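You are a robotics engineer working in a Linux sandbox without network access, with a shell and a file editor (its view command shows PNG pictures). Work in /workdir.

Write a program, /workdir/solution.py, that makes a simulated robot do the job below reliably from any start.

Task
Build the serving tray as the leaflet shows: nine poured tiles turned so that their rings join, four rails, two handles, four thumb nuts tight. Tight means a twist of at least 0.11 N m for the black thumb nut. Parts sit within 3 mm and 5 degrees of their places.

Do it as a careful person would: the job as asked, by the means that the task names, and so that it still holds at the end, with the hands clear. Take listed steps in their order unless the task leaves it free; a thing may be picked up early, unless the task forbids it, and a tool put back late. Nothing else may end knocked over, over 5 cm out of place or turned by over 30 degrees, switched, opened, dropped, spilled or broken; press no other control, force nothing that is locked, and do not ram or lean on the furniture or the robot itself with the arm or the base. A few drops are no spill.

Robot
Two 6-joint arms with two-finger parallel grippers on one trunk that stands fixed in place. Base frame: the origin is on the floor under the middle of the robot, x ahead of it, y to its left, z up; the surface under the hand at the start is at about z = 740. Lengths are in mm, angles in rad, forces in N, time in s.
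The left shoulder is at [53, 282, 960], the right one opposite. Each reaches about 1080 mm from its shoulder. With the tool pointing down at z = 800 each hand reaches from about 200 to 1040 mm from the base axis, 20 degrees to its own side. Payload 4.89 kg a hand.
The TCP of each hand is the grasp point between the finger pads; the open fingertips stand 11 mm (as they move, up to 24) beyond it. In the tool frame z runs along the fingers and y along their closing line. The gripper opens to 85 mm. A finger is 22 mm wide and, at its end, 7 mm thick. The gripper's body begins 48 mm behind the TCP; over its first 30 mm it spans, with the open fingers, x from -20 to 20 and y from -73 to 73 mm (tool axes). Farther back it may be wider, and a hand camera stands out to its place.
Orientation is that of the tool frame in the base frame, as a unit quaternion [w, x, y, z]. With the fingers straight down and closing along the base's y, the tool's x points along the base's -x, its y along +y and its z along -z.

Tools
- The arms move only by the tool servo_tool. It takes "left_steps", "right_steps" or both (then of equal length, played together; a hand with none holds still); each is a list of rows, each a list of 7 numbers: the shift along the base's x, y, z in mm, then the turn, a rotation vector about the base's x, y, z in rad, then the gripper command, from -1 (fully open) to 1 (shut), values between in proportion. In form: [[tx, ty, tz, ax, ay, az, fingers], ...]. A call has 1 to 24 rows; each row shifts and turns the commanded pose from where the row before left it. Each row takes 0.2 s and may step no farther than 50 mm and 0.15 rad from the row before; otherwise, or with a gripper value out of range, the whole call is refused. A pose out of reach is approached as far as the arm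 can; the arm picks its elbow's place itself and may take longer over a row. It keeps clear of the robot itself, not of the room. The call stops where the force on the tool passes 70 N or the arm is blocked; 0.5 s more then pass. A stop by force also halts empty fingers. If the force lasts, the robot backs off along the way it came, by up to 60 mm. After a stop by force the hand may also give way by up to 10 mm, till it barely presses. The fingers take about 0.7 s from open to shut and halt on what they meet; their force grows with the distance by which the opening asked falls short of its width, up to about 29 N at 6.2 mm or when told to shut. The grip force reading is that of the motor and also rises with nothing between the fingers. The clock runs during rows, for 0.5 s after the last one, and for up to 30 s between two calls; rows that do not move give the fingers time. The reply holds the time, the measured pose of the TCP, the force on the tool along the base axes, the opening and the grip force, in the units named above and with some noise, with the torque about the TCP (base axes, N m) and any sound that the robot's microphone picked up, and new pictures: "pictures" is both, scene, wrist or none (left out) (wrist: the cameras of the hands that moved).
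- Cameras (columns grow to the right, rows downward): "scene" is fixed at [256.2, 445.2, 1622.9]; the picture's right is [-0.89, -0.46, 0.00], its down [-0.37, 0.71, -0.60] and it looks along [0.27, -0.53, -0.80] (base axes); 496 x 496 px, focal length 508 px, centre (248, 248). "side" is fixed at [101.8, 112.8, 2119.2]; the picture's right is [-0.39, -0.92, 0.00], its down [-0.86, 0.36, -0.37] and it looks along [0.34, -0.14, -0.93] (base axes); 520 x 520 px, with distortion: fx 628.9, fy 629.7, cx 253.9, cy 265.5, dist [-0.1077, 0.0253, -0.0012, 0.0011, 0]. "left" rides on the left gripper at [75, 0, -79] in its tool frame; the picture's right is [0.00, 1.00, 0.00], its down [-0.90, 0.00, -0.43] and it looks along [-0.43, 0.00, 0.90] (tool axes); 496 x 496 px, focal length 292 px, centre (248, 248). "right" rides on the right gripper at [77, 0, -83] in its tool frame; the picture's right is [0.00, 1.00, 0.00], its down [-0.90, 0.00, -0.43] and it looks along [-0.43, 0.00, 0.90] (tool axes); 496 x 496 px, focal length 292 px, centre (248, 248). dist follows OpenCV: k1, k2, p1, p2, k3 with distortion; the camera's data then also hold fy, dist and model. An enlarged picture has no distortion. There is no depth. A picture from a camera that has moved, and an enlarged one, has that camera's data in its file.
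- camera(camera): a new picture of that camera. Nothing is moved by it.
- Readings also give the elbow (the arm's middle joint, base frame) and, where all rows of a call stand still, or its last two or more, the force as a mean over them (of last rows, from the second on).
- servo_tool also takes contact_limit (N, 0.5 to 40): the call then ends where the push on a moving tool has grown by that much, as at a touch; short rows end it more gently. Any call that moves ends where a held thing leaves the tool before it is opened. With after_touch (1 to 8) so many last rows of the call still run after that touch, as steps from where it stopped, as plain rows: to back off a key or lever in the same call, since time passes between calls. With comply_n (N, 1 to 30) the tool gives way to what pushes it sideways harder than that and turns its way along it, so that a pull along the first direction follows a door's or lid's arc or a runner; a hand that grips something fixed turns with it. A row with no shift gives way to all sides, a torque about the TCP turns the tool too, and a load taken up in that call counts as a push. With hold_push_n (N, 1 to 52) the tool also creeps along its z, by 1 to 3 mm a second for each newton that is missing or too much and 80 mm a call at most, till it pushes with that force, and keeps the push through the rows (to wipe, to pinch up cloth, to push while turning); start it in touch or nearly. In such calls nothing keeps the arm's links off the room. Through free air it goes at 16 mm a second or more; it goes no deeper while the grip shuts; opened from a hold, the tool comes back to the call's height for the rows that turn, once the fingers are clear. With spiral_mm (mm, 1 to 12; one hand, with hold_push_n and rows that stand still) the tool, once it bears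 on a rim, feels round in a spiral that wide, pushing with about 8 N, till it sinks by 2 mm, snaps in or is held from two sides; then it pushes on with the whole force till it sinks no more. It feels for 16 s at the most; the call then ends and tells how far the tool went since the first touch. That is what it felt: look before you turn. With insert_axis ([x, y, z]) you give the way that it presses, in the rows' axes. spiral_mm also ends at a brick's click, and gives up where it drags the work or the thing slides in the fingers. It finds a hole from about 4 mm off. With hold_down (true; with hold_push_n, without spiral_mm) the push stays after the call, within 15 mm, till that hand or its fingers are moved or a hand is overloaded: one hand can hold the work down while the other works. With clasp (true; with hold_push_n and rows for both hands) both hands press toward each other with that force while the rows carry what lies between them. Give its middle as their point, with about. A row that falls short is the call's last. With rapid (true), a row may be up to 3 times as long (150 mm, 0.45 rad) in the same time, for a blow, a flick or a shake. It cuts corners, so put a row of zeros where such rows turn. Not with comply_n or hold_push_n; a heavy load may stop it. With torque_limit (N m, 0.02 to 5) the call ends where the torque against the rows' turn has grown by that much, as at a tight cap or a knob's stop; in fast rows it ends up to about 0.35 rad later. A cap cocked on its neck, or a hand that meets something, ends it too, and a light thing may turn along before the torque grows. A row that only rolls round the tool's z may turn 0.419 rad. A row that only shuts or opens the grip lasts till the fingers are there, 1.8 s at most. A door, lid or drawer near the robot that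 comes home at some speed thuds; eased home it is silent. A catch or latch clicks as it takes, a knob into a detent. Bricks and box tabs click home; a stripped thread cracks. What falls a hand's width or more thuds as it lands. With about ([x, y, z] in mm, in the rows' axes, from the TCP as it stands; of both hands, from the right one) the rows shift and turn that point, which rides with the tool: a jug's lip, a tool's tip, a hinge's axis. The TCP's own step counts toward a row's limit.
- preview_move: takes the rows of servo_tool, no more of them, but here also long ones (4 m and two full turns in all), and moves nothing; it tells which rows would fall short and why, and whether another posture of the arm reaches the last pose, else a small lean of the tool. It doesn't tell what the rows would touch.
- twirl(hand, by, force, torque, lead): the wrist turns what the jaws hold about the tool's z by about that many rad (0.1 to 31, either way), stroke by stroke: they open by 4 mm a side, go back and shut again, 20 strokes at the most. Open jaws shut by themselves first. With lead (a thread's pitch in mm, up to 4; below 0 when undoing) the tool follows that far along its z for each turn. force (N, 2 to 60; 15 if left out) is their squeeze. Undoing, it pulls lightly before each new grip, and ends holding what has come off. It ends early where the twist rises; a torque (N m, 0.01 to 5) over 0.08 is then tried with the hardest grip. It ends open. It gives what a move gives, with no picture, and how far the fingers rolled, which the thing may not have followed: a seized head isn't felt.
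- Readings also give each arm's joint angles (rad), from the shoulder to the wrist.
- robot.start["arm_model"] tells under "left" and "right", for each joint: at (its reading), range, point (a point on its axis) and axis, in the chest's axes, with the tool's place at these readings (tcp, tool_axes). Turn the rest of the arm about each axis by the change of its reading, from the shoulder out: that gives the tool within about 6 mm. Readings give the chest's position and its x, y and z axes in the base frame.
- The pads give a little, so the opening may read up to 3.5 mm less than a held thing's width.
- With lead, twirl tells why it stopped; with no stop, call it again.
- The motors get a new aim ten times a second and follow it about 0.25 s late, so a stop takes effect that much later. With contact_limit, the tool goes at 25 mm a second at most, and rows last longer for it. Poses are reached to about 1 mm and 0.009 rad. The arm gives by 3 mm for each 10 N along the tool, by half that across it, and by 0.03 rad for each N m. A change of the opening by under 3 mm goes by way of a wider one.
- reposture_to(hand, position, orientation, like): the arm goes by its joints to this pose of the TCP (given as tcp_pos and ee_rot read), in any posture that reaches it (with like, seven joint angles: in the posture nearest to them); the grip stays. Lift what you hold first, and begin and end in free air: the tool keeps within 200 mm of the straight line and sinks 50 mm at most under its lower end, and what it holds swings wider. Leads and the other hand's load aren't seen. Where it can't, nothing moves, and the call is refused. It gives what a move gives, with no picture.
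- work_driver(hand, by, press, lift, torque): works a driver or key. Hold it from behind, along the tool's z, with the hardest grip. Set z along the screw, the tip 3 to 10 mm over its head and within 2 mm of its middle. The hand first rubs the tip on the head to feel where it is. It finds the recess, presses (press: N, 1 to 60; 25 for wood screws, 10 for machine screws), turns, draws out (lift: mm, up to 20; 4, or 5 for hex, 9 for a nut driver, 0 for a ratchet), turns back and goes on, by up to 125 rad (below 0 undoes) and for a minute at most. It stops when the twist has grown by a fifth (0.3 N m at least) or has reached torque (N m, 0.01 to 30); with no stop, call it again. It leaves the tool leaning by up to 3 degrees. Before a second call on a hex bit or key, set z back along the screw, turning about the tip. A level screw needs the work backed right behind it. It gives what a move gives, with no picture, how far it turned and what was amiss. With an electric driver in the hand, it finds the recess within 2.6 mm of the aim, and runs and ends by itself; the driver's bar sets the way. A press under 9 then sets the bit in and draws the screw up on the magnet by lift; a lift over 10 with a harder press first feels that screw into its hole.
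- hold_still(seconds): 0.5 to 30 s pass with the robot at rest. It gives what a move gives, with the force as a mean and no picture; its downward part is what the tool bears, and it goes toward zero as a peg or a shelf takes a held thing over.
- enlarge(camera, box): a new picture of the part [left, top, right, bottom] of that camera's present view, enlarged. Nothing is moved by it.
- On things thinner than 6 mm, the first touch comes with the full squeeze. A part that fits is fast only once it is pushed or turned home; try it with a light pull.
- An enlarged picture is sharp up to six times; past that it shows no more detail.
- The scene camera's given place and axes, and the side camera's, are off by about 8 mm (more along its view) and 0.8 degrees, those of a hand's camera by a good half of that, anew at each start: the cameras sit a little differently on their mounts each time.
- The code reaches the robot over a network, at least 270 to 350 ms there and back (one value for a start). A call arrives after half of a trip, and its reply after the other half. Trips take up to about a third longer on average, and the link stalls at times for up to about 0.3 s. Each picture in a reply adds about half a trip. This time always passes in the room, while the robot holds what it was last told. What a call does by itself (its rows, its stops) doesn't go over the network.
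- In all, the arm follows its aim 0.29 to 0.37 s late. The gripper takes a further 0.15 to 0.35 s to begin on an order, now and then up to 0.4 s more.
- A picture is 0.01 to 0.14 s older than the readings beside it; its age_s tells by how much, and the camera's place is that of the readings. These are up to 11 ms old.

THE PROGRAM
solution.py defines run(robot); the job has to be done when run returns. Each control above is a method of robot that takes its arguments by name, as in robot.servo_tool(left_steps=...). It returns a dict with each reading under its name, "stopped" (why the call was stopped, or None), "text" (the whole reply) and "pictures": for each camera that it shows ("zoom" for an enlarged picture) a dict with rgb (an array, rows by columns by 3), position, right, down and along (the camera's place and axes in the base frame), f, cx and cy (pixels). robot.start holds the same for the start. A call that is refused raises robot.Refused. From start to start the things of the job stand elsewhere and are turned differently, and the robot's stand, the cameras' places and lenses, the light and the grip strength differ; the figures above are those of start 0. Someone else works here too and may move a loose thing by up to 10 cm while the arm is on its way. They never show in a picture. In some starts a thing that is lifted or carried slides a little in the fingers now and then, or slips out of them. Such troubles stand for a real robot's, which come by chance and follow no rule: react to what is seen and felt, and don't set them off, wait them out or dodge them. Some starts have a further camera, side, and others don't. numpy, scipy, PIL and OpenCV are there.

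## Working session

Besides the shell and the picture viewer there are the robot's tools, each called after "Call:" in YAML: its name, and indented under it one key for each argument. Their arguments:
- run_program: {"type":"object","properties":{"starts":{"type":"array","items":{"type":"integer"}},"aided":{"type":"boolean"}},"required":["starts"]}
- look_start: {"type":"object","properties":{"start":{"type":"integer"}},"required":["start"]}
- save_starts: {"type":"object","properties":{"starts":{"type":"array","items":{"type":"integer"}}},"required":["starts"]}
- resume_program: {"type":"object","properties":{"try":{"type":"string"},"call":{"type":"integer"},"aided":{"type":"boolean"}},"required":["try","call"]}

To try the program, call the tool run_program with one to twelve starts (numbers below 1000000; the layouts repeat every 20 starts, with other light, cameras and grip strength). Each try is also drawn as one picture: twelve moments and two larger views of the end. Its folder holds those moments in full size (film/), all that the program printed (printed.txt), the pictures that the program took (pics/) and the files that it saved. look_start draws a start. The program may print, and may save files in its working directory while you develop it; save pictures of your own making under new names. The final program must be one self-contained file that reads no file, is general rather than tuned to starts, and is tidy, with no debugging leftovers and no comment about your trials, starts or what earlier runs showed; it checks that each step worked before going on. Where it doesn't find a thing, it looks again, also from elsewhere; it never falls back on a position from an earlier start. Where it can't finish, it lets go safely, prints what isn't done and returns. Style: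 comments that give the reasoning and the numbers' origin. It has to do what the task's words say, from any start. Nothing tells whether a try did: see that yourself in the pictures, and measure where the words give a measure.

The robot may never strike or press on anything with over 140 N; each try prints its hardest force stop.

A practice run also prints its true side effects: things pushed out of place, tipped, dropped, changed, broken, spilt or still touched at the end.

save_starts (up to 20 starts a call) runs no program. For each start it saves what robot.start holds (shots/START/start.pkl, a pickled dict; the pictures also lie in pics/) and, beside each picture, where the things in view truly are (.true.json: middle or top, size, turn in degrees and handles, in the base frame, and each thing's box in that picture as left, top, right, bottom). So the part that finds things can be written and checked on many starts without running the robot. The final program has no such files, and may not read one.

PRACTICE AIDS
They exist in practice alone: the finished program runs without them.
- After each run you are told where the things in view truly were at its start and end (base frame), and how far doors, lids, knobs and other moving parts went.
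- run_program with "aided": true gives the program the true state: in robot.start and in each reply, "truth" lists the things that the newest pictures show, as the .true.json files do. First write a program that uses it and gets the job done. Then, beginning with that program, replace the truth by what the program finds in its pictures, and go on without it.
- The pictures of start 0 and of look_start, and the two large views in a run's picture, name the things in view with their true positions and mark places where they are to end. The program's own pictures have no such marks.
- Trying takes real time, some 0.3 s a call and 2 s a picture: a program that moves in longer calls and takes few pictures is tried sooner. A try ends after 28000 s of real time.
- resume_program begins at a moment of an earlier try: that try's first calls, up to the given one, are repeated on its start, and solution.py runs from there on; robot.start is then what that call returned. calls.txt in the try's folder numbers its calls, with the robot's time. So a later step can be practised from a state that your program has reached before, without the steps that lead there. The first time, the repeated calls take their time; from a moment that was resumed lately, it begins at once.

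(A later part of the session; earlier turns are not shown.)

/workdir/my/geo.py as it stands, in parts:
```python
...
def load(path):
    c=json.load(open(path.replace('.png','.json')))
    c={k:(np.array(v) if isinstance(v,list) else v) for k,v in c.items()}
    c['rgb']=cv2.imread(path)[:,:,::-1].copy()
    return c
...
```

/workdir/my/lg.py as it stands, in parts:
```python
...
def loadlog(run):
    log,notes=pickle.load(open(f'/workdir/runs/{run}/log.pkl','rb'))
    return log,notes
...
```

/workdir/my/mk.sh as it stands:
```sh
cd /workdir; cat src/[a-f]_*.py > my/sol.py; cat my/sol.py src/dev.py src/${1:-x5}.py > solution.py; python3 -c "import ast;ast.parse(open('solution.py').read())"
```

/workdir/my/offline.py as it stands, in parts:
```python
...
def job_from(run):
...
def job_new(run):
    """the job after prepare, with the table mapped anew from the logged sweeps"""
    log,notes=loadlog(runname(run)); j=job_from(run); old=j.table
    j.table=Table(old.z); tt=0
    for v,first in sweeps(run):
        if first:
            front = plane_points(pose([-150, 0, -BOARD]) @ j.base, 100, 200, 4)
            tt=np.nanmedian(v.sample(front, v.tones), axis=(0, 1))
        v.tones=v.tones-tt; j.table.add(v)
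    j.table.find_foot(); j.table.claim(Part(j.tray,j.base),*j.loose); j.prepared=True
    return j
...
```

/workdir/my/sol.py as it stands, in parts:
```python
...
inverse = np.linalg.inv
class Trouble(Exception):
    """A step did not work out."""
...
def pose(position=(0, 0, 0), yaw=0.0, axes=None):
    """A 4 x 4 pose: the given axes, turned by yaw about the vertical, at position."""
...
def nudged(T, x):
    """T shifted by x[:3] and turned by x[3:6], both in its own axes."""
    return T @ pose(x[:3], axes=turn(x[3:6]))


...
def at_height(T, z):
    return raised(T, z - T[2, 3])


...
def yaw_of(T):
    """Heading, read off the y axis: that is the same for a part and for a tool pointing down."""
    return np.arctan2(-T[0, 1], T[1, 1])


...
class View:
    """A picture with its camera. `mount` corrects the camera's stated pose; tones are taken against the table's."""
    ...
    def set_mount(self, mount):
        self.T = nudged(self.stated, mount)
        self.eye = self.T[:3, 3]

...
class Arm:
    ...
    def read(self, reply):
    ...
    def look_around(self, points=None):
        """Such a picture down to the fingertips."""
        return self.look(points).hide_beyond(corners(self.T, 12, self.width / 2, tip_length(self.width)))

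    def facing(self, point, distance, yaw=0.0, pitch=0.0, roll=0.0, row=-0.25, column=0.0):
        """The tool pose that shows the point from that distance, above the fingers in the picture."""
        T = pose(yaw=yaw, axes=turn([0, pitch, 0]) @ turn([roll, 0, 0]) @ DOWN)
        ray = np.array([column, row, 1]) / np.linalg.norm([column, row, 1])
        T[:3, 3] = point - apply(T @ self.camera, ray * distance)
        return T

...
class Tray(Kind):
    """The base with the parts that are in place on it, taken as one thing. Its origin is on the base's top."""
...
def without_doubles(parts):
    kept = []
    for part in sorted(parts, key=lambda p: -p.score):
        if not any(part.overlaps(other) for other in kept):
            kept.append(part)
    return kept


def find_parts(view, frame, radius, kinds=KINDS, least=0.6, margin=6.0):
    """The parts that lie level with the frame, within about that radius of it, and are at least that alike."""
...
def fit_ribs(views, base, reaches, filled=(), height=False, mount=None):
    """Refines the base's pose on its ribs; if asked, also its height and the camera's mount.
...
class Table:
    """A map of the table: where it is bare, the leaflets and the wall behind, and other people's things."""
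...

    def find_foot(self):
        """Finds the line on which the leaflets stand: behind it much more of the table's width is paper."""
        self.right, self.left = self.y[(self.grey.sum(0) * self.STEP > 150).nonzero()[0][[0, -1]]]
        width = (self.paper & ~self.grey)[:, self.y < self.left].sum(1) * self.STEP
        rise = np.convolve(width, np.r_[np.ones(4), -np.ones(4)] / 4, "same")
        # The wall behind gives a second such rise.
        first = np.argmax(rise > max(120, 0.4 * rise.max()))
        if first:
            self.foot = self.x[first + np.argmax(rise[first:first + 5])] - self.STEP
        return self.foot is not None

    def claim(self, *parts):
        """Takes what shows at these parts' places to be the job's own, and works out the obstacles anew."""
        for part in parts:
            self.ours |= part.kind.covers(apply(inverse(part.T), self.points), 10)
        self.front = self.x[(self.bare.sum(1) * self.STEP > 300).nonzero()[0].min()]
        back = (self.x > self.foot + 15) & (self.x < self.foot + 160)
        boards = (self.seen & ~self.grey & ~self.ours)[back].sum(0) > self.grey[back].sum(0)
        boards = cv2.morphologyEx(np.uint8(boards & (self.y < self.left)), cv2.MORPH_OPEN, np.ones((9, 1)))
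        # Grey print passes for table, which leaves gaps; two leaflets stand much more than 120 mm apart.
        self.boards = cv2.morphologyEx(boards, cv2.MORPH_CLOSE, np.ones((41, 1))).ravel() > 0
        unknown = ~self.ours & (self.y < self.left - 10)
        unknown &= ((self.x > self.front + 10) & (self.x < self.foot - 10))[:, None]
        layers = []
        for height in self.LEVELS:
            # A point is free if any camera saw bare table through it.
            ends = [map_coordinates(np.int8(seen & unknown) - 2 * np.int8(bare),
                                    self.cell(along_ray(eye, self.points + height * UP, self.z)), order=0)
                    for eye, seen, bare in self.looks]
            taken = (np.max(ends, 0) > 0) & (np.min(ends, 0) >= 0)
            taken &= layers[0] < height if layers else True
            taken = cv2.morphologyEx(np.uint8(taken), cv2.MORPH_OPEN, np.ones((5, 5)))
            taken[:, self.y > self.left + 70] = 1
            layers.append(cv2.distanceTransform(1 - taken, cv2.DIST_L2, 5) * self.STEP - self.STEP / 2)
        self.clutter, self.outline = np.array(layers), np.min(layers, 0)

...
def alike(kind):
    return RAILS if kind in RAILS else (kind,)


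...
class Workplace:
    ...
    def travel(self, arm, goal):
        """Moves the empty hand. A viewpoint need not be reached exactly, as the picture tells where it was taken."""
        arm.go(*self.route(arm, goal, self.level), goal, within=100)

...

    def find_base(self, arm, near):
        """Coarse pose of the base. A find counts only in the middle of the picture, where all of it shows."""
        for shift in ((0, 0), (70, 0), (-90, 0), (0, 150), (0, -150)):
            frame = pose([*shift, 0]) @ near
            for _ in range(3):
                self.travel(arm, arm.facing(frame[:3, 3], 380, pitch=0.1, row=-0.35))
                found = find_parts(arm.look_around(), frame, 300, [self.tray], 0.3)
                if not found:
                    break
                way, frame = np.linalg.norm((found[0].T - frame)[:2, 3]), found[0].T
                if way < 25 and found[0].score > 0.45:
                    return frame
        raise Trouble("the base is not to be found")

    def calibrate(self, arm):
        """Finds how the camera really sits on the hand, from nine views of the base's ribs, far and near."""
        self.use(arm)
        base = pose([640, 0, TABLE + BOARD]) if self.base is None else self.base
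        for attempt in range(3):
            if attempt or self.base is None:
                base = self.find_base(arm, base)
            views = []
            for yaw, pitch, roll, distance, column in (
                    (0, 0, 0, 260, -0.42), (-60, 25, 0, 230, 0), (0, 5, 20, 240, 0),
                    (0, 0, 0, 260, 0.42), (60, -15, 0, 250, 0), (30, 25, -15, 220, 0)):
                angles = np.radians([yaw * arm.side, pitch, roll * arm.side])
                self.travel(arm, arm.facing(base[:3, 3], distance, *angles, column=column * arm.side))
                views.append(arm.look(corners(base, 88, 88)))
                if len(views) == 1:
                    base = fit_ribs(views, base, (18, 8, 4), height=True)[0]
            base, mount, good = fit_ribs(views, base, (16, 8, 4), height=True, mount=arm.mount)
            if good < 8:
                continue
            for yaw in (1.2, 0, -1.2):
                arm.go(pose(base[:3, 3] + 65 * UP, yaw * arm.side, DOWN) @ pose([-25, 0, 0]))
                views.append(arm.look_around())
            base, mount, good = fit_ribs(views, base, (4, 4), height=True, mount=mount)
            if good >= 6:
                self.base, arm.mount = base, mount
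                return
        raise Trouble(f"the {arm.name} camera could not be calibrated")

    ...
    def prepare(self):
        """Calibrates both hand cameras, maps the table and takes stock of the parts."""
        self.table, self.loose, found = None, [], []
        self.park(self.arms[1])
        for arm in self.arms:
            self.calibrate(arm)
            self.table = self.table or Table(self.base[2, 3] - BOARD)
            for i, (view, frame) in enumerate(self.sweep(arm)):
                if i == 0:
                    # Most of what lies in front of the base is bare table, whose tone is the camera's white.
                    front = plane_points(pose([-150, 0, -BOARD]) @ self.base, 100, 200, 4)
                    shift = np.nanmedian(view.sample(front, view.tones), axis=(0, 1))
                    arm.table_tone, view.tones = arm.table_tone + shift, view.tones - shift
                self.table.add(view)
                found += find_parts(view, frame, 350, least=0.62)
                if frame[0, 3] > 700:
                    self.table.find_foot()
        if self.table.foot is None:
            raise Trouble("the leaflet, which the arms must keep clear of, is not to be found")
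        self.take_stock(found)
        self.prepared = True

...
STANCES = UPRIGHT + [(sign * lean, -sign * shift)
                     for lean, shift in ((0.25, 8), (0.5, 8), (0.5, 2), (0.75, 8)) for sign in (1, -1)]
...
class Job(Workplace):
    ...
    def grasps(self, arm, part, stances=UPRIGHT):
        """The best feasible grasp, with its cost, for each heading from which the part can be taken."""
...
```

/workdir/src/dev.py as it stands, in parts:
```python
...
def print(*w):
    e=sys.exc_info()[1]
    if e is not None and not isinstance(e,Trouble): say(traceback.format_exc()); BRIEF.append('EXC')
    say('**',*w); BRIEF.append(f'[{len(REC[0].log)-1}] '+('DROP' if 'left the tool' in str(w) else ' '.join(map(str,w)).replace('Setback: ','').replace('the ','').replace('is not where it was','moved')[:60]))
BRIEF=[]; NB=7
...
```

View /workdir/my/o.png

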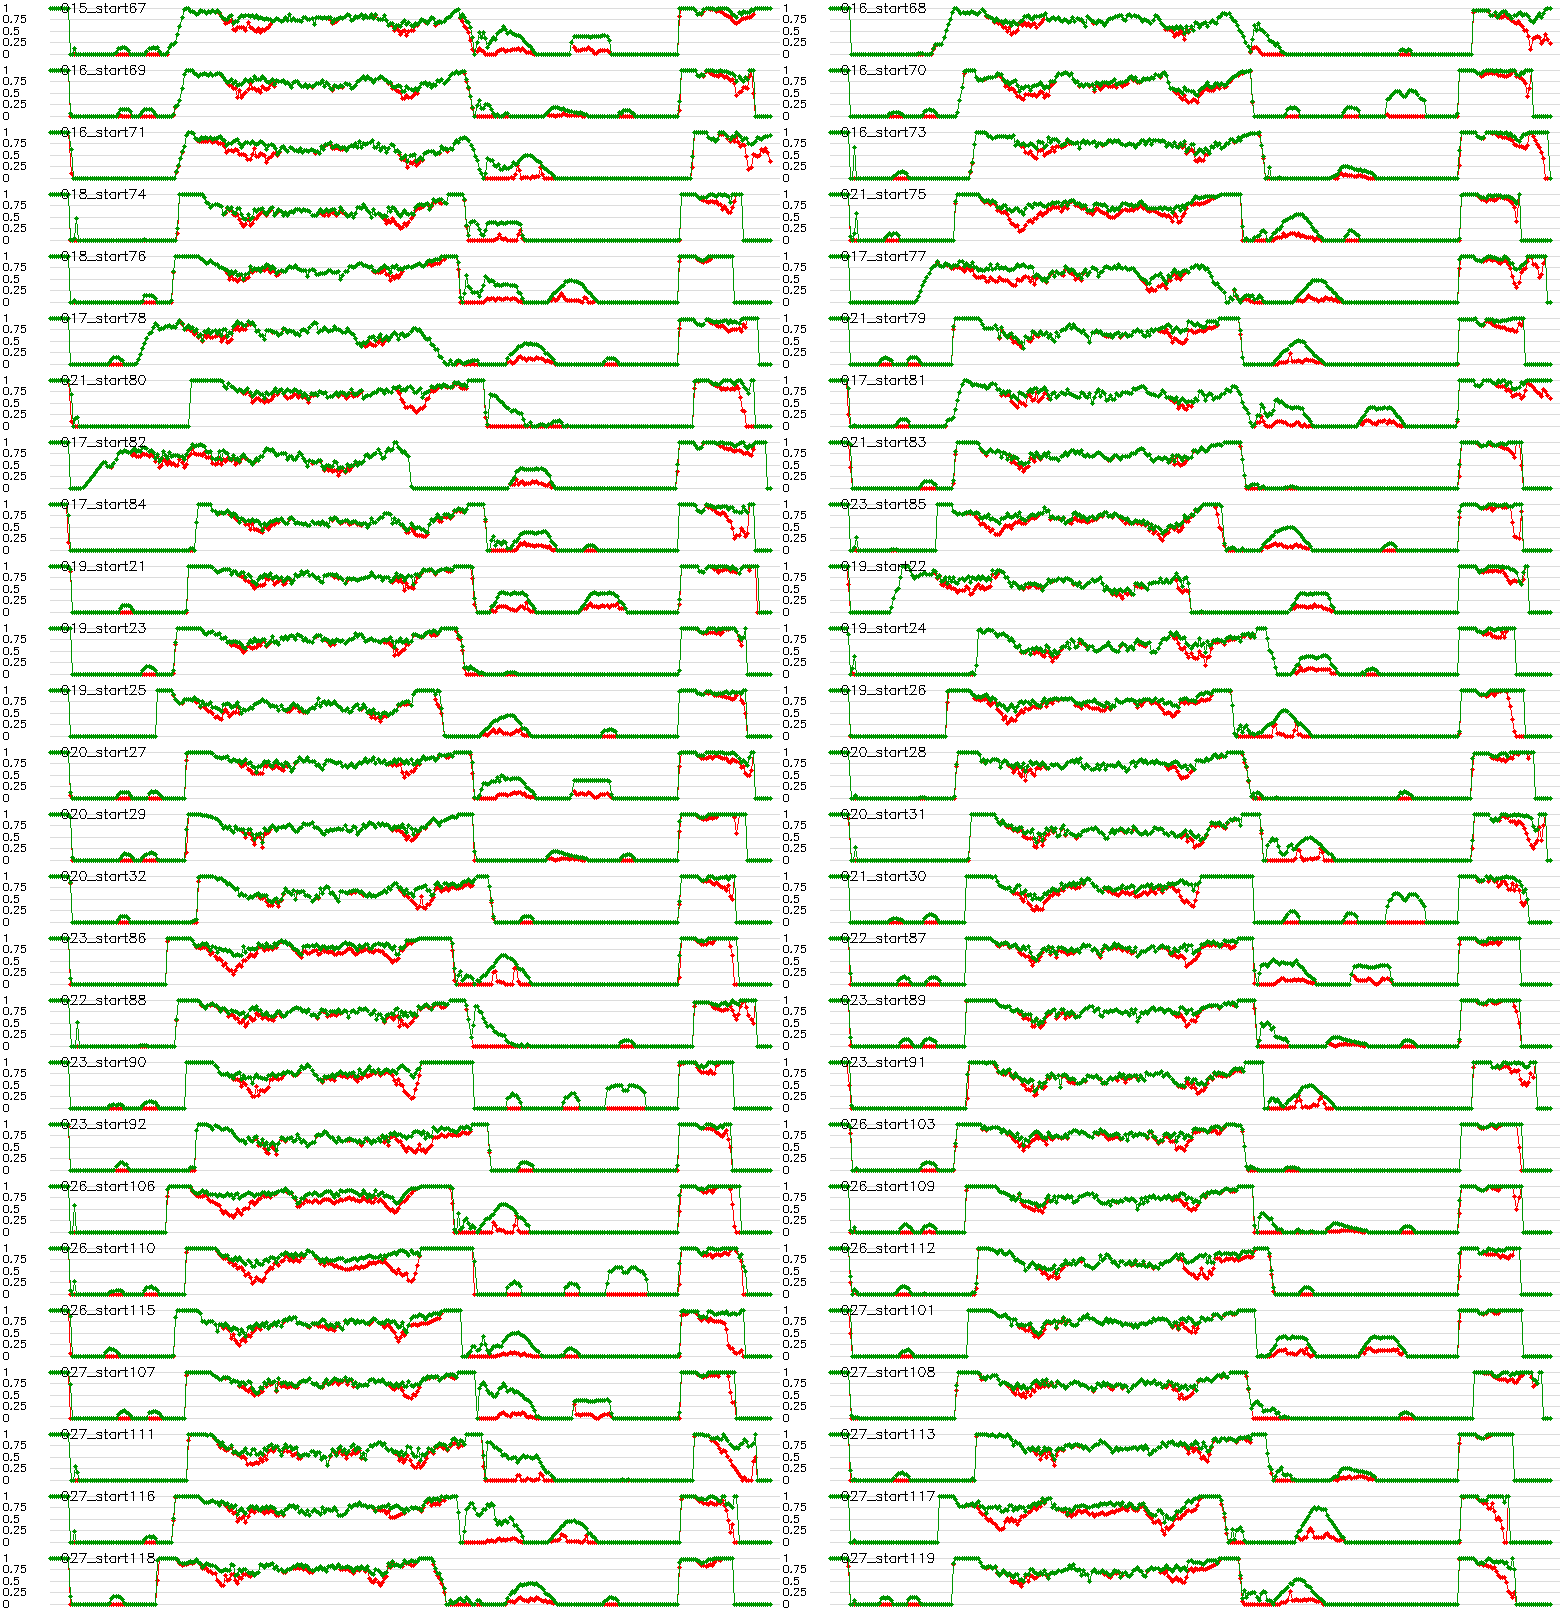

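```bash
cd /workdir && python3 - <<'E'
import sys; sys.path.insert(0,'/workdir/my'); from ed import *
cut("    def find_foot(self):","    def claim(self",'''    def find_foot(self, behind):
        """Finds the line, behind that x, on which the leaflets stand: beyond it much more of the width is paper."""
        # Edges on the next table may be grey too, but only in thin lines.
        columns = cv2.morphologyEx(np.uint8(self.grey.sum(0) * self.STEP > 150), cv2.MORPH_OPEN, np.ones((15, 1)))
        self.right, self.left = self.y[columns.nonzero()[0][[0, -1]]]
        width = (self.paper & ~self.grey)[:, self.y < self.left].sum(1) * self.STEP
        rise = np.convolve(width, np.r_[np.ones(4), -np.ones(4)] / 4, "same") * (self.x > behind)
        # The wall behind gives a second such rise.
        first = np.argmax(rise > max(120, 0.4 * rise.max()))
        if first:
            self.foot = self.x[first + np.argmax(rise[first:first + 5])] - self.STEP

''')
cut("        back = (self.x > self.foot + 15)","        unknown = ~self.ours",'''        # A leaflet's margins are all paper; of a tile beside it, under 40 % passes for paper, and none of its shadow.
        back = (self.x > self.foot + 10) & (self.x < self.foot + 150)
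        boards = (self.paper & ~self.grey)[back].sum(0) > 0.6 * self.seen[back].sum(0)
        boards = cv2.morphologyEx(np.uint8(boards & (self.y < self.left)), cv2.MORPH_OPEN, np.ones((5, 1)))
        # The print leaves gaps, which are filled up to 200 mm; the leaflets stand 270 mm and more apart.
        self.boards = cv2.morphologyEx(boards, cv2.MORPH_CLOSE, np.ones((67, 1))).ravel() > 0
''')
sub("self.table.find_foot()","self.table.find_foot(self.base[0, 3] + self.tray.half[0])")
E
sh my/mk.sh x5; cd my; sed -i 's/j.table.find_foot();/j.table.find_foot(j.base[0,3]+101);/' offline.py; cat > t5.py <<'E'
from offline import *
M=pickle.load(open(sys.argv[1],'rb'))
for r,m in sorted(M.items(),key=lambda kv:int(kv[0].split('start')[1])%20):
    t=Table(m['z'])
    for k in ('seen','grey','bare','paper'): setattr(t,k,m[k])
    t.looks=m['looks'][:1]
    t.find_foot(m['base'][0,3]+101); t.claim()
    e=np.flatnonzero(np.diff(np.r_[0,t.boards,0]))
    cols=t.grey.sum(0)*3>150
    print(r,'L',int(r.split('start')[1])%20,'left',t.left,m['left'],'-base',round(t.left-m['base'][1,3]),'foot',t.foot,m['foot'],'-base',round(t.foot-m['base'][0,3]),'boards',(t.left-t.y[np.minimum(e,460)])[::-1],'w',(e[-1]-e[-2])*3,'stray cols',cols[t.y>t.left].sum(),'front',t.front)
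E
python3 t5.py maps.pkl
```

```text
017_start80 L 0 left 309.0 309.0 -base 365 foot 801.0 801.0 -base 222 boards [165. 582. 885. 999.] w 417 stray cols 0 front 207.0
018_start80 L 0 left 309.0 309.0 -base 365 foot 801.0 801.0 -base 222 boards [168. 588. 885. 999.] w 420 stray cols 0 front 207.0
021_start80 L 0 left 309.0 309.0 -base 365 foot 801.0 801.0 -base 222 boards [168. 588. 885. 999.] w 420 stray cols 0 front 207.0
017_start81 L 1 left 459.0 456.0 -base 389 foot 801.0 801.0 -base 200 boards [ 159.  570.  885. 1017.] w 411 stray cols 0 front 204.0
019_start21 L 1 left 456.0 459.0 -base 386 foot 801.0 801.0 -base 199 boards [165. 582. 882. 993.] w 417 stray cols 0 front 207.0
027_start101 L 1 left 459.0 459.0 -base 389 foot 801.0 801.0 -base 200 boards [168. 588. 882. 975.] w 420 stray cols 0 front 207.0
017_start82 L 2 left 456.0 456.0 -base 370 foot 855.0 855.0 -base 225 boards [  63.  492.  882. 1011.] w 429 stray cols 0 front 249.0
019_start22 L 2 left 456.0 456.0 -base 371 foot 855.0 855.0 -base 224 boards [ 69. 474. 882. 972.] w 405 stray cols 0 front 249.0
017_start83 L 3 left 459.0 459.0 -base 379 foot 798.0 798.0 -base 201 boards [ 141.  555.  885. 1020.] w 414 stray cols 0 front 207.0
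019_start23 L 3 left 459.0 459.0 -base 379 foot 798.0 798.0 -base 200 boards [150. 567. 885. 981.] w 417 stray cols 0 front 210.0
021_start83 L 3 left 459.0 459.0 -base 379 foot 798.0 798.0 -base 201 boards [150. 570. 885. 972.] w 420 stray cols 0 front 204.0
026_start103 L 3 left 459.0 459.0 -base 380 foot 798.0 795.0 -base 200 boards [153. 570. 885. 969.] w 417 stray cols 0 front 204.0
017_start84 L 4 left 357.0 357.0 -base 357 foot 843.0 843.0 -base 181 boards [ 180.  603.  882. 1047.] w 423 stray cols 0 front 249.0
019_start24 L 4 left 357.0 357.0 -base 358 foot 843.0 843.0 -base 181 boards [ 183.  606.  882. 1047.] w 423 stray cols 0 front 249.0
027_start104 L 4 left 360.0 594.0 -base 360 foot 843.0 459.0 -base 181 boards [183. 492.] w 309 stray cols 0 front 252.0
017_start85 L 5 left 408.0 408.0 -base 375 foot 891.0 891.0 -base 182 boards [ 105.  540.  885. 1098.] w 435 stray cols 0 front 300.0
018_start85 L 5 left 408.0 408.0 -base 375 foot 891.0 891.0 -base 182 boards [123. 534. 885. 966.] w 411 stray cols 0 front 300.0
019_start25 L 5 left 408.0 408.0 -base 374 foot 891.0 891.0 -base 182 boards [123. 537. 882. 978.] w 414 stray cols 0 front 300.0
021_start85 L 5 left 408.0 408.0 -base 375 foot 891.0 891.0 -base 182 boards [123. 534. 882. 957.] w 411 stray cols 0 front 300.0
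022_start85 L 5 left 408.0 408.0 -base 375 foot 891.0 891.0 -base 182 boards [123. 534. 885. 960.] w 411 stray cols 0 front 300.0
023_start85 L 5 left 408.0 408.0 -base 375 foot 891.0 891.0 -base 182 boards [123. 534. 882. 960.] w 411 stray cols 0 front 300.0
019_start26 L 6 left 408.0 408.0 -base 364 foot 903.0 903.0 -base 341 boards [138. 555. 885. 960.] w 417 stray cols 0 front 300.0
022_start86 L 6 left 408.0 408.0 -base 364 foot 906.0 906.0 -base 342 boards [138. 555. 885. 960.] w 417 stray cols 0 front 300.0
023_start86 L 6 left 408.0 408.0 -base 364 foot 906.0 906.0 -base 342 boards [138. 555. 885. 963.] w 417 stray cols 0 front 300.0
026_start106 L 6 left 408.0 408.0 -base 364 foot 903.0 903.0 -base 339 boards [138. 555. 885. 960.] w 417 stray cols 0 front 300.0
015_start67 L 7 left 408.0 408.0 -base 387 foot 801.0 801.0 -base 215 boards [ 156.  573.  882. 1098.] w 417 stray cols 0 front 207.0
020_start27 L 7 left 408.0 408.0 -base 387 foot 801.0 801.0 -base 216 boards [165. 582. 882. 978.] w 417 stray cols 0 front 204.0
022_start87 L 7 left 408.0 408.0 -base 387 foot 801.0 801.0 -base 214 boards [165. 585. 882. 972.] w 420 stray cols 0 front 207.0
027_start107 L 7 left 408.0 408.0 -base 387 foot 801.0 801.0 -base 215 boards [165. 588. 885. 957.] w 423 stray cols 0 front 210.0
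016_start68 L 8 left 306.0 306.0 -base 374 foot 789.0 789.0 -base 183 boards [135. 549. 882. 996.] w 414 stray cols 0 front 210.0
020_start28 L 8 left 309.0 309.0 -base 376 foot 789.0 789.0 -base 184 boards [147. 564. 882. 999.] w 417 stray cols 0 front 207.0
022_start88 L 8 left 309.0 309.0 -base 377 foot 789.0 789.0 -base 183 boards [150. 564. 885. 999.] w 414 stray cols 0 front 210.0
027_start108 L 8 left 309.0 309.0 -base 377 foot 792.0 792.0 -base 186 boards [147. 567. 885. 999.] w 420 stray cols 0 front 207.0
016_start69 L 9 left 408.0 408.0 -base 372 foot 801.0 801.0 -base 191 boards [159. 579. 885. 966.] w 420 stray cols 0 front 207.0
020_start29 L 9 left 408.0 408.0 -base 372 foot 801.0 801.0 -base 191 boards [168. 585. 882. 966.] w 417 stray cols 0 front 207.0
022_start89 L 9 left 408.0 408.0 -base 372 foot 801.0 801.0 -base 190 boards [165. 588. 885. 966.] w 423 stray cols 0 front 207.0
023_start89 L 9 left 408.0 408.0 -base 372 foot 801.0 801.0 -base 190 boards [165. 588. 885. 969.] w 423 stray cols 0 front 204.0
026_start109 L 9 left 408.0 408.0 -base 372 foot 801.0 801.0 -base 191 boards [165. 585. 885. 966.] w 420 stray cols 0 front 210.0
016_start70 L 10 left 507.0 507.0 -base 369 foot 900.0 900.0 -base 343 boards [159. 582. 882. 981.] w 423 stray cols 0 front 300.0
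021_start30 L 10 left 507.0 507.0 -base 369 foot 900.0 900.0 -base 343 boards [165. 585. 882. 972.] w 420 stray cols 0 front 300.0
022_start90 L 10 left 507.0 507.0 -base 369 foot 900.0 900.0 -base 342 boards [165. 585. 882. 966.] w 420 stray cols 0 front 300.0
023_start90 L 10 left 507.0 507.0 -base 369 foot 900.0 900.0 -base 342 boards [165. 585. 882. 963.] w 420 stray cols 0 front 300.0
026_start110 L 10 left 507.0 507.0 -base 370 foot 900.0 900.0 -base 343 boards [165. 585. 885. 975.] w 420 stray cols 0 front 300.0
016_start71 L 11 left 309.0 309.0 -base 384 foot 852.0 852.0 -base 197 boards [159. 573. 885. 999.] w 414 stray cols 0 front 249.0
020_start31 L 11 left 309.0 309.0 -base 384 foot 852.0 852.0 -base 197 boards [168. 582. 885. 999.] w 414 stray cols 0 front 252.0
023_start91 L 11 left 306.0 306.0 -base 382 foot 852.0 852.0 -base 196 boards [165. 585. 882. 996.] w 420 stray cols 0 front 252.0
027_start111 L 11 left 309.0 309.0 -base 384 foot 852.0 852.0 -base 197 boards [165. 585. 885. 999.] w 420 stray cols 0 front 249.0
020_start32 L 12 left 459.0 459.0 -base 367 foot 846.0 846.0 -base 214 boards [183. 609. 885. 957.] w 426 stray cols 0 front 249.0
023_start92 L 12 left 456.0 456.0 -base 365 foot 849.0 849.0 -base 216 boards [180. 606. 882. 957.] w 426 stray cols 0 front 252.0
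026_start112 L 12 left 459.0 459.0 -base 368 foot 846.0 846.0 -base 215 boards [183. 609. 885. 972.] w 426 stray cols 0 front 249.0
016_start73 L 13 left 408.0 408.0 -base 377 foot 804.0 804.0 -base 200 boards [ 177.  597.  885. 1098.] w 420 stray cols 0 front 207.0
027_start113 L 13 left 408.0 408.0 -base 376 foot 801.0 801.0 -base 198 boards [180. 603. 882. 963.] w 423 stray cols 0 front 210.0
017_start74 L 14 left 360.0 357.0 -base 372 foot 849.0 849.0 -base 175 boards [ 147.  564.  885. 1050.] w 417 stray cols 0 front 249.0
018_start74 L 14 left 360.0 360.0 -base 371 foot 849.0 849.0 -base 175 boards [ 156.  573.  885. 1050.] w 417 stray cols 0 front 249.0
027_start114 L 14 left 360.0 591.0 -base 372 foot 849.0 456.0 -base 176 boards [156. 471.] w 315 stray cols 1 front 249.0
017_start75 L 15 left 459.0 459.0 -base 371 foot 894.0 894.0 -base 173 boards [ 141.  561.  885. 1008.] w 420 stray cols 0 front 300.0
018_start75 L 15 left 459.0 459.0 -base 371 foot 894.0 891.0 -base 173 boards [150. 567. 885. 963.] w 417 stray cols 0 front 300.0
021_start75 L 15 left 459.0 459.0 -base 371 foot 894.0 894.0 -base 173 boards [150. 567. 885. 966.] w 417 stray cols 0 front 300.0
026_start115 L 15 left 459.0 459.0 -base 370 foot 891.0 891.0 -base 171 boards [150. 567. 885. 951.] w 417 stray cols 0 front 300.0
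017_start76 L 16 left 408.0 408.0 -base 367 foot 801.0 801.0 -base 248 boards [138. 558. 882. 969.] w 420 stray cols 0 front 207.0
018_start76 L 16 left 408.0 408.0 -base 367 foot 798.0 798.0 -base 245 boards [147. 564. 882. 963.] w 417 stray cols 0 front 207.0
027_start116 L 16 left 408.0 408.0 -base 368 foot 798.0 798.0 -base 245 boards [150. 564. 885. 954.] w 414 stray cols 0 front 207.0
017_start77 L 17 left 408.0 408.0 -base 377 foot 900.0 900.0 -base 184 boards [ 111.  522.  882. 1098.] w 411 stray cols 0 front 300.0
027_start117 L 17 left 408.0 408.0 -base 377 foot 900.0 900.0 -base 184 boards [126. 540. 885. 936.] w 414 stray cols 0 front 300.0
017_start78 L 18 left 408.0 408.0 -base 374 foot 789.0 789.0 -base 170 boards [ 111.  513.  882. 1098.] w 402 stray cols 0 front 204.0
027_start118 L 18 left 408.0 408.0 -base 374 foot 789.0 789.0 -base 169 boards [126. 534. 882. 963.] w 408 stray cols 0 front 201.0
017_start79 L 19 left 507.0 507.0 -base 370 foot 843.0 843.0 -base 198 boards [138. 564. 882. 975.] w 426 stray cols 0 front 249.0
018_start79 L 19 left 507.0 507.0 -base 370 foot 843.0 843.0 -base 198 boards [147. 564. 882. 978.] w 417 stray cols 0 front 249.0
021_start79 L 19 left 507.0 507.0 -base 370 foot 843.0 840.0 -base 198 boards [147. 567. 882. 978.] w 420 stray cols 0 front 249.0
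027_start119 L 19 left 510.0 507.0 -base 373 foot 843.0 843.0 -base 198 boards [150. 567. 885. 945.] w 417 stray cols 0 front 249.0
```

```bash
cd /workdir && python3 - <<'E'
import sys; sys.path.insert(0,'/workdir/my'); from ed import *
cut("    def find_base(self, arm, near):","    def calibrate(self",'''    def find_base(self, arm, near):
        """Coarse pose of the base. A find counts only in the middle of the picture, where all of it shows."""
        # A camera that is not yet calibrated may misjudge the distance by 20 mm; the likeness bears 8.
        levels = near[2, 3] + np.array([0] if self.prepared else [0, 14, -14])
        for shift in ((0, 0), (70, 0), (-90, 0), (0, 150), (0, -150)):
            frame = pose([*shift, 0]) @ near
            for _ in range(3):
                self.travel(arm, arm.facing(frame[:3, 3], 380, pitch=0.1, row=-0.35))
                view = arm.look_around()
                found = without_doubles(part for z in levels
                                        for part in find_parts(view, at_height(frame, z), 300, [self.tray], 0.3))
                if not found:
                    break
                way, frame = np.linalg.norm((found[0].T - frame)[:2, 3]), found[0].T
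                if way < 25 and found[0].score > 0.45:
                    return frame
        raise Trouble("the base is not to be found")

''')
E
sh my/mk.sh x5; cd my; cat > t6.py <<'E'
from offline import *
import os,re
rng=np.random.default_rng(0)
runs=[r.split('/')[-1] for r in sorted(glob.glob('/workdir/runs/02[67]_start*')) if 'STOCK' in open(r+'/dev.txt').read()]
S=float(sys.argv[1]); bad=0; n=0
for run in runs:
    log,notes=loadlog(run); j=job_from(run)
    txt=open(f'/workdir/runs/{run}/dev.txt').read().split('\n')
    idx=[int(l[1:].split()[0]) for l in txt if 'ribs calibrate 6' in l]
    for a,i1 in zip(j.arms,idx):
        ids=[i for i in range(i1+1) if log[i][2].get('pictures')][-6:]
        pics=[pic(log,i) for i in ids]
        for rep in range(2):
            err=rng.normal(size=6)*[3.5,3.5,5.5,.0058,.0058,.0058]*S
            views=[View(p,a.mount) for p in pics]
            for v in views: v.stated=v.T@inverse(nudged(np.eye(4),err)); v.set_mount(np.zeros(6))
            base=j.base
            if a.side>0:
                # apparent pose, as the coarse search gives it
                T=views[0].T@inverse(nudged(views[0].stated,err))@base; base=pose(T[:3,3]+rng.normal(size=3)*[2,2,4],yaw_of(T))
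            base=fit_ribs(views[:1],base,(18,8,4),height=True)[0]
            base,mount,good=fit_ribs(views,base,(16,8,4),height=True,mount=np.zeros(6))
            off=np.linalg.norm((base-j.base)[:3,3]); n+=1
            if good<8 or off>1.5: bad+=1; print(run,a.name,'err',(err*[1,1,1,1e3,1e3,1e3]).round(),'good',good,'off',round(off,1))
print(bad,'of',n)
E
time python3 t6.py 1.0 & python3 t6.py 1.8 > o18.txt; wait; cat o18.txt
```

```text
0 of 68
0 of 68
real	2m57.797s
user	2m50.982s
sys	0m0.763s
```

```bash
cd /workdir && cat > src/x13.py <<'E'
# dev: survey only, then a dry plan
def experiment(robot):
    job=Job(robot); job.prepare(); t=job.table
    e=np.flatnonzero(np.diff(np.r_[0,t.boards,0]))
    BRIEF.append(f'left {t.left-job.base[1,3]:.0f} foot {t.foot-t.front:.0f} boards {(t.left-t.y[np.minimum(e,460)])[::-1].astype(int).tolist()} parts {len(job.loose)} min {min(p.score for p in job.loose):.2f}')
    hard=[]
    while job.todo:
        kind=job.todo[0][0]; parts=[p for p in job.loose if p.kind in alike(kind)]
        if not parts: hard.append('MISSING '+kind.name); job.todo.pop(0); continue
        plan=job.plan(kind,parts)
        if plan is None:
            p=parts[0]; step=job.todo[0]
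            n=sum(1 for a in job.arms for _ in job.grasps(a,p,STANCES))
            hard.append(f'{kind.name}@{p.T[0,3]:.0f},{p.T[1,3]:.0f}:{n}')
        else: job.active,p,_,step,_=plan
        job.loose.remove(p); job.tray=Tray([*job.tray.done,step]); job.todo=[s for s in job.todo if s is not step]
    BRIEF.append('hard '+' '.join(hard))
E
sh my/mk.sh x13
```

```text
(no output)
```

Call:
run_program:
  starts: [102,104,114,107,116,117,111,200,201,202,203,204]

```text
start 102: the program ran to its end; ended at 182 s after 64 calls; force stops 0; side effects: none; picture: runs/028_start102/film.png
truly, at the start (base frame, mm): 
truly, at the end (base frame, mm): 
left to do: 0 | left 372 foot 606 boards [72, 495, 882, 966] parts 19 min 0.85 hard

start 104: the program ran to its end; ended at 176 s after 64 calls; force stops 0; side effects: none; picture: runs/028_start104/film.png
truly, at the start (base frame, mm): 
truly, at the end (base frame, mm): 
left to do: 0 | left 360 foot 591 boards [186, 609, 882, 1050] parts 19 min 0.78 hard

start 114: the program ran to its end; ended at 168 s after 62 calls; force stops 0; side effects: none; picture: runs/028_start114/film.png
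truly, at the start (base frame, mm): 
truly, at the end (base frame, mm): 
left to do: 0 | left 372 foot 600 boards [156, 573, 885, 1050] parts 19 min 0.77 hard edge tile@967,-271:0

start 107: the program ran to its end; ended at 171 s after 62 calls; force stops 0; side effects: none; picture: runs/028_start107/film.png
truly, at the start (base frame, mm): 
truly, at the end (base frame, mm): 
left to do: 0 | left 387 foot 594 boards [165, 588, 885, 963] parts 19 min 0.83 hard edge tile@873,-234:2 thumb nut@843,286:22

start 116: the program ran to its end; ended at 184 s after 66 calls; force stops 0; side effects: none; picture: runs/028_start116/film.png
truly, at the start (base frame, mm): 
truly, at the end (base frame, mm): 
left to do: 0 | left 368 foot 591 boards [150, 564, 885, 957] parts 19 min 0.83 hard thumb nut@909,292:7

start 117: the program ran to its end; ended at 176 s after 64 calls; force stops 0; side effects: none; picture: runs/028_start117/film.png
truly, at the start (base frame, mm): 
truly, at the end (base frame, mm): 
left to do: 0 | left 377 foot 600 boards [126, 540, 885, 954] parts 19 min 0.77 hard edge tile@962,-271:4

start 111: the program ran to its end; ended at 178 s after 64 calls; force stops 0; side effects: none; picture: runs/028_start111/film.png
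truly, at the start (base frame, mm): 
truly, at the end (base frame, mm): 
left to do: 0 | left 384 foot 603 boards [168, 585, 885, 999] parts 19 min 0.78 hard corner tile@943,-342:2

start 200: the program ran to its end; ended at 175 s after 62 calls; force stops 0; side effects: none; picture: runs/028_start200/film.png
truly, at the start (base frame, mm): 
truly, at the end (base frame, mm): 
left to do: 0 | left 365 foot 594 boards [168, 588, 885, 999] parts 19 min 0.81 hard

start 201: the program ran to its end; ended at 177 s after 62 calls; force stops 0; side effects: none; picture: runs/028_start201/film.png
truly, at the start (base frame, mm): 
truly, at the end (base frame, mm): 
left to do: 0 | left 386 foot 594 boards [165, 585, 882, 969] parts 19 min 0.82 hard corner tile@858,-183:2

start 202: the program ran to its end; ended at 176 s after 64 calls; force stops 0; side effects: none; picture: runs/028_start202/film.png
truly, at the start (base frame, mm): 
truly, at the end (base frame, mm): 
left to do: 0 | left 370 foot 606 boards [66, 492, 879, 996] parts 19 min 0.85 hard

start 203: the program ran to its end; ended at 176 s after 62 calls; force stops 0; side effects: none; picture: runs/028_start203/film.png
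truly, at the start (base frame, mm): 
truly, at the end (base frame, mm): 
left to do: 0 | left 379 foot 588 boards [150, 570, 885, 969] parts 19 min 0.81 hard middle tile@584,-279:4 thumb nut@917,346:7

start 204: the program ran to its end; ended at 169 s after 62 calls; force stops 0; side effects: none; picture: runs/028_start204/film.png
truly, at the start (base frame, mm): 
truly, at the end (base frame, mm): 
left to do: 0 | left 358 foot 591 boards [183, 606, 882, 1047] parts 19 min 0.81 hard
```

Call:
run_program:
  starts: [205,206,207,208,209,210,211,212,213,214,215,216]

```text
start 205: the program ran to its end; ended at 168 s after 64 calls; force stops 0; side effects: none; picture: runs/029_start205/film.png
truly, at the start (base frame, mm): 
truly, at the end (base frame, mm): 
left to do: 0 | left 374 foot 594 boards [123, 531, 882, 957] parts 18 min 0.73 hard MISSING thumb nut

start 206: the program ran to its end; ended at 187 s after 68 calls; force stops 0; side effects: none; picture: runs/029_start206/film.png
truly, at the start (base frame, mm): 
truly, at the end (base frame, mm): 
left to do: 0 | left 364 foot 606 boards [138, 555, 882, 960] parts 19 min 0.75 hard middle tile@730,-343:3 corner tile@991,-223:2

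start 207: the program ran to its end; ended at 177 s after 62 calls; force stops 0; side effects: none; picture: runs/029_start207/film.png
truly, at the start (base frame, mm): 
truly, at the end (base frame, mm): 
left to do: 0 | left 386 foot 591 boards [165, 585, 882, 963] parts 19 min 0.81 hard edge tile@873,-232:2 thumb nut@844,287:22

start 208: the program ran to its end; ended at 168 s after 62 calls; force stops 0; side effects: none; picture: runs/029_start208/film.png
truly, at the start (base frame, mm): 
truly, at the end (base frame, mm): 
left to do: 0 | left 377 foot 579 boards [150, 564, 885, 999] parts 19 min 0.79 hard

start 209: the program ran to its end; ended at 172 s after 62 calls; force stops 0; side effects: none; picture: runs/029_start209/film.png
truly, at the start (base frame, mm): 
truly, at the end (base frame, mm): 
left to do: 0 | left 373 foot 591 boards [168, 588, 885, 969] parts 19 min 0.79 hard middle tile@548,-325:4

start 210: the program ran to its end; ended at 189 s after 68 calls; force stops 0; side effects: none; picture: runs/029_start210/film.png
truly, at the start (base frame, mm): 
truly, at the end (base frame, mm): 
left to do: 0 | left 370 foot 600 boards [165, 585, 882, 963] parts 19 min 0.73 hard middle tile@971,-294:1 corner tile@738,-246:5 thumb nut@969,-136:13

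start 211: the program ran to its end; ended at 181 s after 64 calls; force stops 0; side effects: none; picture: runs/029_start211/film.png
truly, at the start (base frame, mm): 
truly, at the end (base frame, mm): 
left to do: 0 | left 382 foot 603 boards [165, 585, 882, 996] parts 19 min 0.83 hard corner tile@942,-343:2

start 212: the program ran to its end; ended at 175 s after 64 calls; force stops 0; side effects: none; picture: runs/029_start212/film.png
truly, at the start (base frame, mm): 
truly, at the end (base frame, mm): 
left to do: 0 | left 365 foot 594 boards [183, 606, 882, 963] parts 19 min 0.85 hard thumb nut@669,-325:2

start 213: the program ran to its end; ended at 174 s after 62 calls; force stops 0; side effects: none; picture: runs/029_start213/film.png
truly, at the start (base frame, mm): 
truly, at the end (base frame, mm): 
left to do: 0 | left 377 foot 597 boards [180, 606, 882, 969] parts 19 min 0.77 hard

start 214: the program ran to its end; ended at 181 s after 66 calls; force stops 0; side effects: none; picture: runs/029_start214/film.png
truly, at the start (base frame, mm): 
truly, at the end (base frame, mm): 
left to do: 0 | left 370 foot 597 boards [153, 570, 882, 945] parts 19 min 0.83 hard edge tile@968,-271:0

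start 215: the program ran to its end; ended at 174 s after 64 calls; force stops 0; side effects: none; picture: runs/029_start215/film.png
truly, at the start (base frame, mm): 
truly, at the end (base frame, mm): 
left to do: 0 | left 370 foot 591 boards [150, 567, 885, 966] parts 19 min 0.76 hard middle tile@634,-294:2 edge tile@985,-186:2

start 216: the program ran to its end; ended at 184 s after 66 calls; force stops 0; side effects: none; picture: runs/029_start216/film.png
truly, at the start (base frame, mm): 
truly, at the end (base frame, mm): 
left to do: 0 | left 368 foot 591 boards [150, 567, 885, 963] parts 19 min 0.82 hard thumb nut@910,292:6
```

Call:
run_program:
  starts: [217,218,219,220,221,222,223,224,225,226,227,228]

```text
start 217: the program ran to its end; ended at 179 s after 64 calls; force stops 0; side effects: none; picture: runs/030_start217/film.png
truly, at the start (base frame, mm): 
truly, at the end (base frame, mm): 
left to do: 0 | left 377 foot 597 boards [126, 540, 882, 960] parts 19 min 0.77 hard edge tile@962,-272:4

start 218: the program ran to its end; ended at 175 s after 62 calls; force stops 0; side effects: none; picture: runs/030_start218/film.png
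truly, at the start (base frame, mm): 
truly, at the end (base frame, mm): 
left to do: 0 | left 373 foot 582 boards [123, 540, 882, 960] parts 19 min 0.86 hard

start 219: the program ran to its end; ended at 184 s after 64 calls; force stops 0; side effects: none; picture: runs/030_start219/film.png
truly, at the start (base frame, mm): 
truly, at the end (base frame, mm): 
left to do: 0 | left 370 foot 591 boards [150, 567, 882, 966] parts 19 min 0.80 hard edge tile@921,-143:2 thumb nut@962,414:12

start 220: the program ran to its end; ended at 172 s after 62 calls; force stops 0; side effects: none; picture: runs/030_start220/film.png
truly, at the start (base frame, mm): 
truly, at the end (base frame, mm): 
left to do: 0 | left 364 foot 594 boards [168, 588, 885, 999] parts 19 min 0.80 hard

start 221: the program ran to its end; ended at 173 s after 62 calls; force stops 0; side effects: none; picture: runs/030_start221/film.png
truly, at the start (base frame, mm): 
truly, at the end (base frame, mm): 
left to do: 0 | left 389 foot 591 boards [168, 588, 885, 975] parts 19 min 0.79 hard corner tile@857,-182:2

start 222: the program ran to its end; ended at 175 s after 64 calls; force stops 0; side effects: none; picture: runs/030_start222/film.png
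truly, at the start (base frame, mm): 
truly, at the end (base frame, mm): 
left to do: 0 | left 370 foot 603 boards [66, 492, 882, 963] parts 19 min 0.76 hard

start 223: the program ran to its end; ended at 172 s after 62 calls; force stops 0; side effects: none; picture: runs/030_start223/film.png
truly, at the start (base frame, mm): 
truly, at the end (base frame, mm): 
left to do: 0 | left 380 foot 591 boards [153, 570, 885, 963] parts 19 min 0.79 hard middle tile@584,-280:4 thumb nut@916,344:8

start 224: the program ran to its end; ended at 171 s after 62 calls; force stops 0; side effects: none; picture: runs/030_start224/film.png
truly, at the start (base frame, mm): 
truly, at the end (base frame, mm): 
left to do: 0 | left 357 foot 591 boards [183, 603, 882, 942] parts 19 min 0.78 hard

start 225: the program ran to its end; ended at 176 s after 64 calls; force stops 0; side effects: none; picture: runs/030_start225/film.png
truly, at the start (base frame, mm): 
truly, at the end (base frame, mm): 
left to do: 0 | left 375 foot 591 boards [123, 537, 885, 960] parts 18 min 0.77 hard MISSING thumb nut

start 226: the program ran to its end; ended at 189 s after 66 calls; force stops 0; side effects: none; picture: runs/030_start226/film.png
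truly, at the start (base frame, mm): 
truly, at the end (base frame, mm): 
left to do: 0 | left 365 foot 603 boards [138, 555, 885, 963] parts 19 min 0.86 hard middle tile@729,-343:3 corner tile@989,-224:2

start 227: the program ran to its end; ended at 169 s after 62 calls; force stops 0; side effects: none; picture: runs/030_start227/film.png
truly, at the start (base frame, mm): 
truly, at the end (base frame, mm): 
left to do: 0 | left 387 foot 597 boards [165, 585, 882, 972] parts 19 min 0.81 hard edge tile@874,-233:3 thumb nut@843,287:24

start 228: the program ran to its end; ended at 170 s after 62 calls; force stops 0; side effects: none; picture: runs/030_start228/film.png
truly, at the start (base frame, mm): 
truly, at the end (base frame, mm): 
left to do: 0 | left 377 foot 582 boards [150, 567, 885, 999] parts 19 min 0.85 hard
```

Call:
run_program:
  starts: [229,230,231,232,233,234,235,236,237,238,239,240]

```text
start 229: the program ran to its end; ended at 170 s after 62 calls; force stops 0; side effects: none; picture: runs/031_start229/film.png
truly, at the start (base frame, mm): 
truly, at the end (base frame, mm): 
left to do: 0 | left 371 foot 597 boards [165, 585, 882, 963] parts 19 min 0.85 hard middle tile@548,-323:4

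start 230: the program ran to its end; ended at 192 s after 68 calls; force stops 0; side effects: none; picture: runs/031_start230/film.png
truly, at the start (base frame, mm): 
truly, at the end (base frame, mm): 
left to do: 0 | left 372 foot 603 boards [168, 588, 885, 978] parts 19 min 0.81 hard middle tile@972,-294:1 corner tile@739,-245:5 thumb nut@970,-136:13

start 231: the program ran to its end; ended at 171 s after 64 calls; force stops 0; side effects: none; picture: runs/031_start231/film.png
truly, at the start (base frame, mm): 
truly, at the end (base frame, mm): 
left to do: 0 | left 385 foot 600 boards [168, 588, 885, 999] parts 19 min 0.78 hard corner tile@943,-344:2

start 232: the program ran to its end; ended at 176 s after 64 calls; force stops 0; side effects: none; picture: runs/031_start232/film.png
truly, at the start (base frame, mm): 
truly, at the end (base frame, mm): 
left to do: 0 | left 365 foot 597 boards [180, 606, 882, 972] parts 19 min 0.88 hard thumb nut@669,-325:2

start 233: the program ran to its end; ended at 169 s after 62 calls; force stops 0; side effects: none; picture: runs/031_start233/film.png
truly, at the start (base frame, mm): 
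truly, at the end (base frame, mm): 
left to do: 0 | left 377 foot 600 boards [180, 606, 885, 963] parts 19 min 0.79 hard

start 234: the program ran to its end; ended at 176 s after 64 calls; force stops 0; side effects: none; picture: runs/031_start234/film.png
truly, at the start (base frame, mm): 
truly, at the end (base frame, mm): 
left to do: 0 | left 369 foot 600 boards [153, 570, 882, 1047] parts 19 min 0.82 hard edge tile@968,-270:0

start 235: the program ran to its end; ended at 178 s after 64 calls; force stops 0; side effects: none; picture: runs/031_start235/film.png
truly, at the start (base frame, mm): 
truly, at the end (base frame, mm): 
left to do: 0 | left 370 foot 591 boards [150, 567, 885, 966] parts 19 min 0.64 hard middle tile@633,-293:2 edge tile@981,-190:2

start 236: the program ran to its end; ended at 184 s after 64 calls; force stops 0; side effects: none; picture: runs/031_start236/film.png
truly, at the start (base frame, mm): 
truly, at the end (base frame, mm): 
left to do: 0 | left 367 foot 585 boards [150, 564, 882, 960] parts 19 min 0.80 hard thumb nut@907,292:6

start 237: the program ran to its end; ended at 177 s after 64 calls; force stops 0; side effects: none; picture: runs/031_start237/film.png
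truly, at the start (base frame, mm): 
truly, at the end (base frame, mm): 
left to do: 0 | left 376 foot 600 boards [126, 540, 882, 969] parts 19 min 0.88 hard edge tile@961,-271:4

start 238: the program ran to its end; ended at 172 s after 62 calls; force stops 0; side effects: none; picture: runs/031_start238/film.png
truly, at the start (base frame, mm): 
truly, at the end (base frame, mm): 
left to do: 0 | left 374 foot 588 boards [126, 534, 882, 975] parts 19 min 0.77 hard

start 239: the program ran to its end; ended at 183 s after 65 calls; force stops 0; side effects: none; picture: runs/031_start239/film.png
truly, at the start (base frame, mm): 
truly, at the end (base frame, mm): 
left to do: 0 | left 374 foot 594 boards [150, 570, 885, 966] parts 19 min 0.81 hard edge tile@922,-144:2

start 240: the program ran to its end; ended at 167 s after 62 calls; force stops 0; side effects: none; picture: runs/031_start240/film.png
truly, at the start (base frame, mm): 
truly, at the end (base frame, mm): 
left to do: 0 | left 364 foot 594 boards [168, 588, 885, 999] parts 19 min 0.80 hard
```

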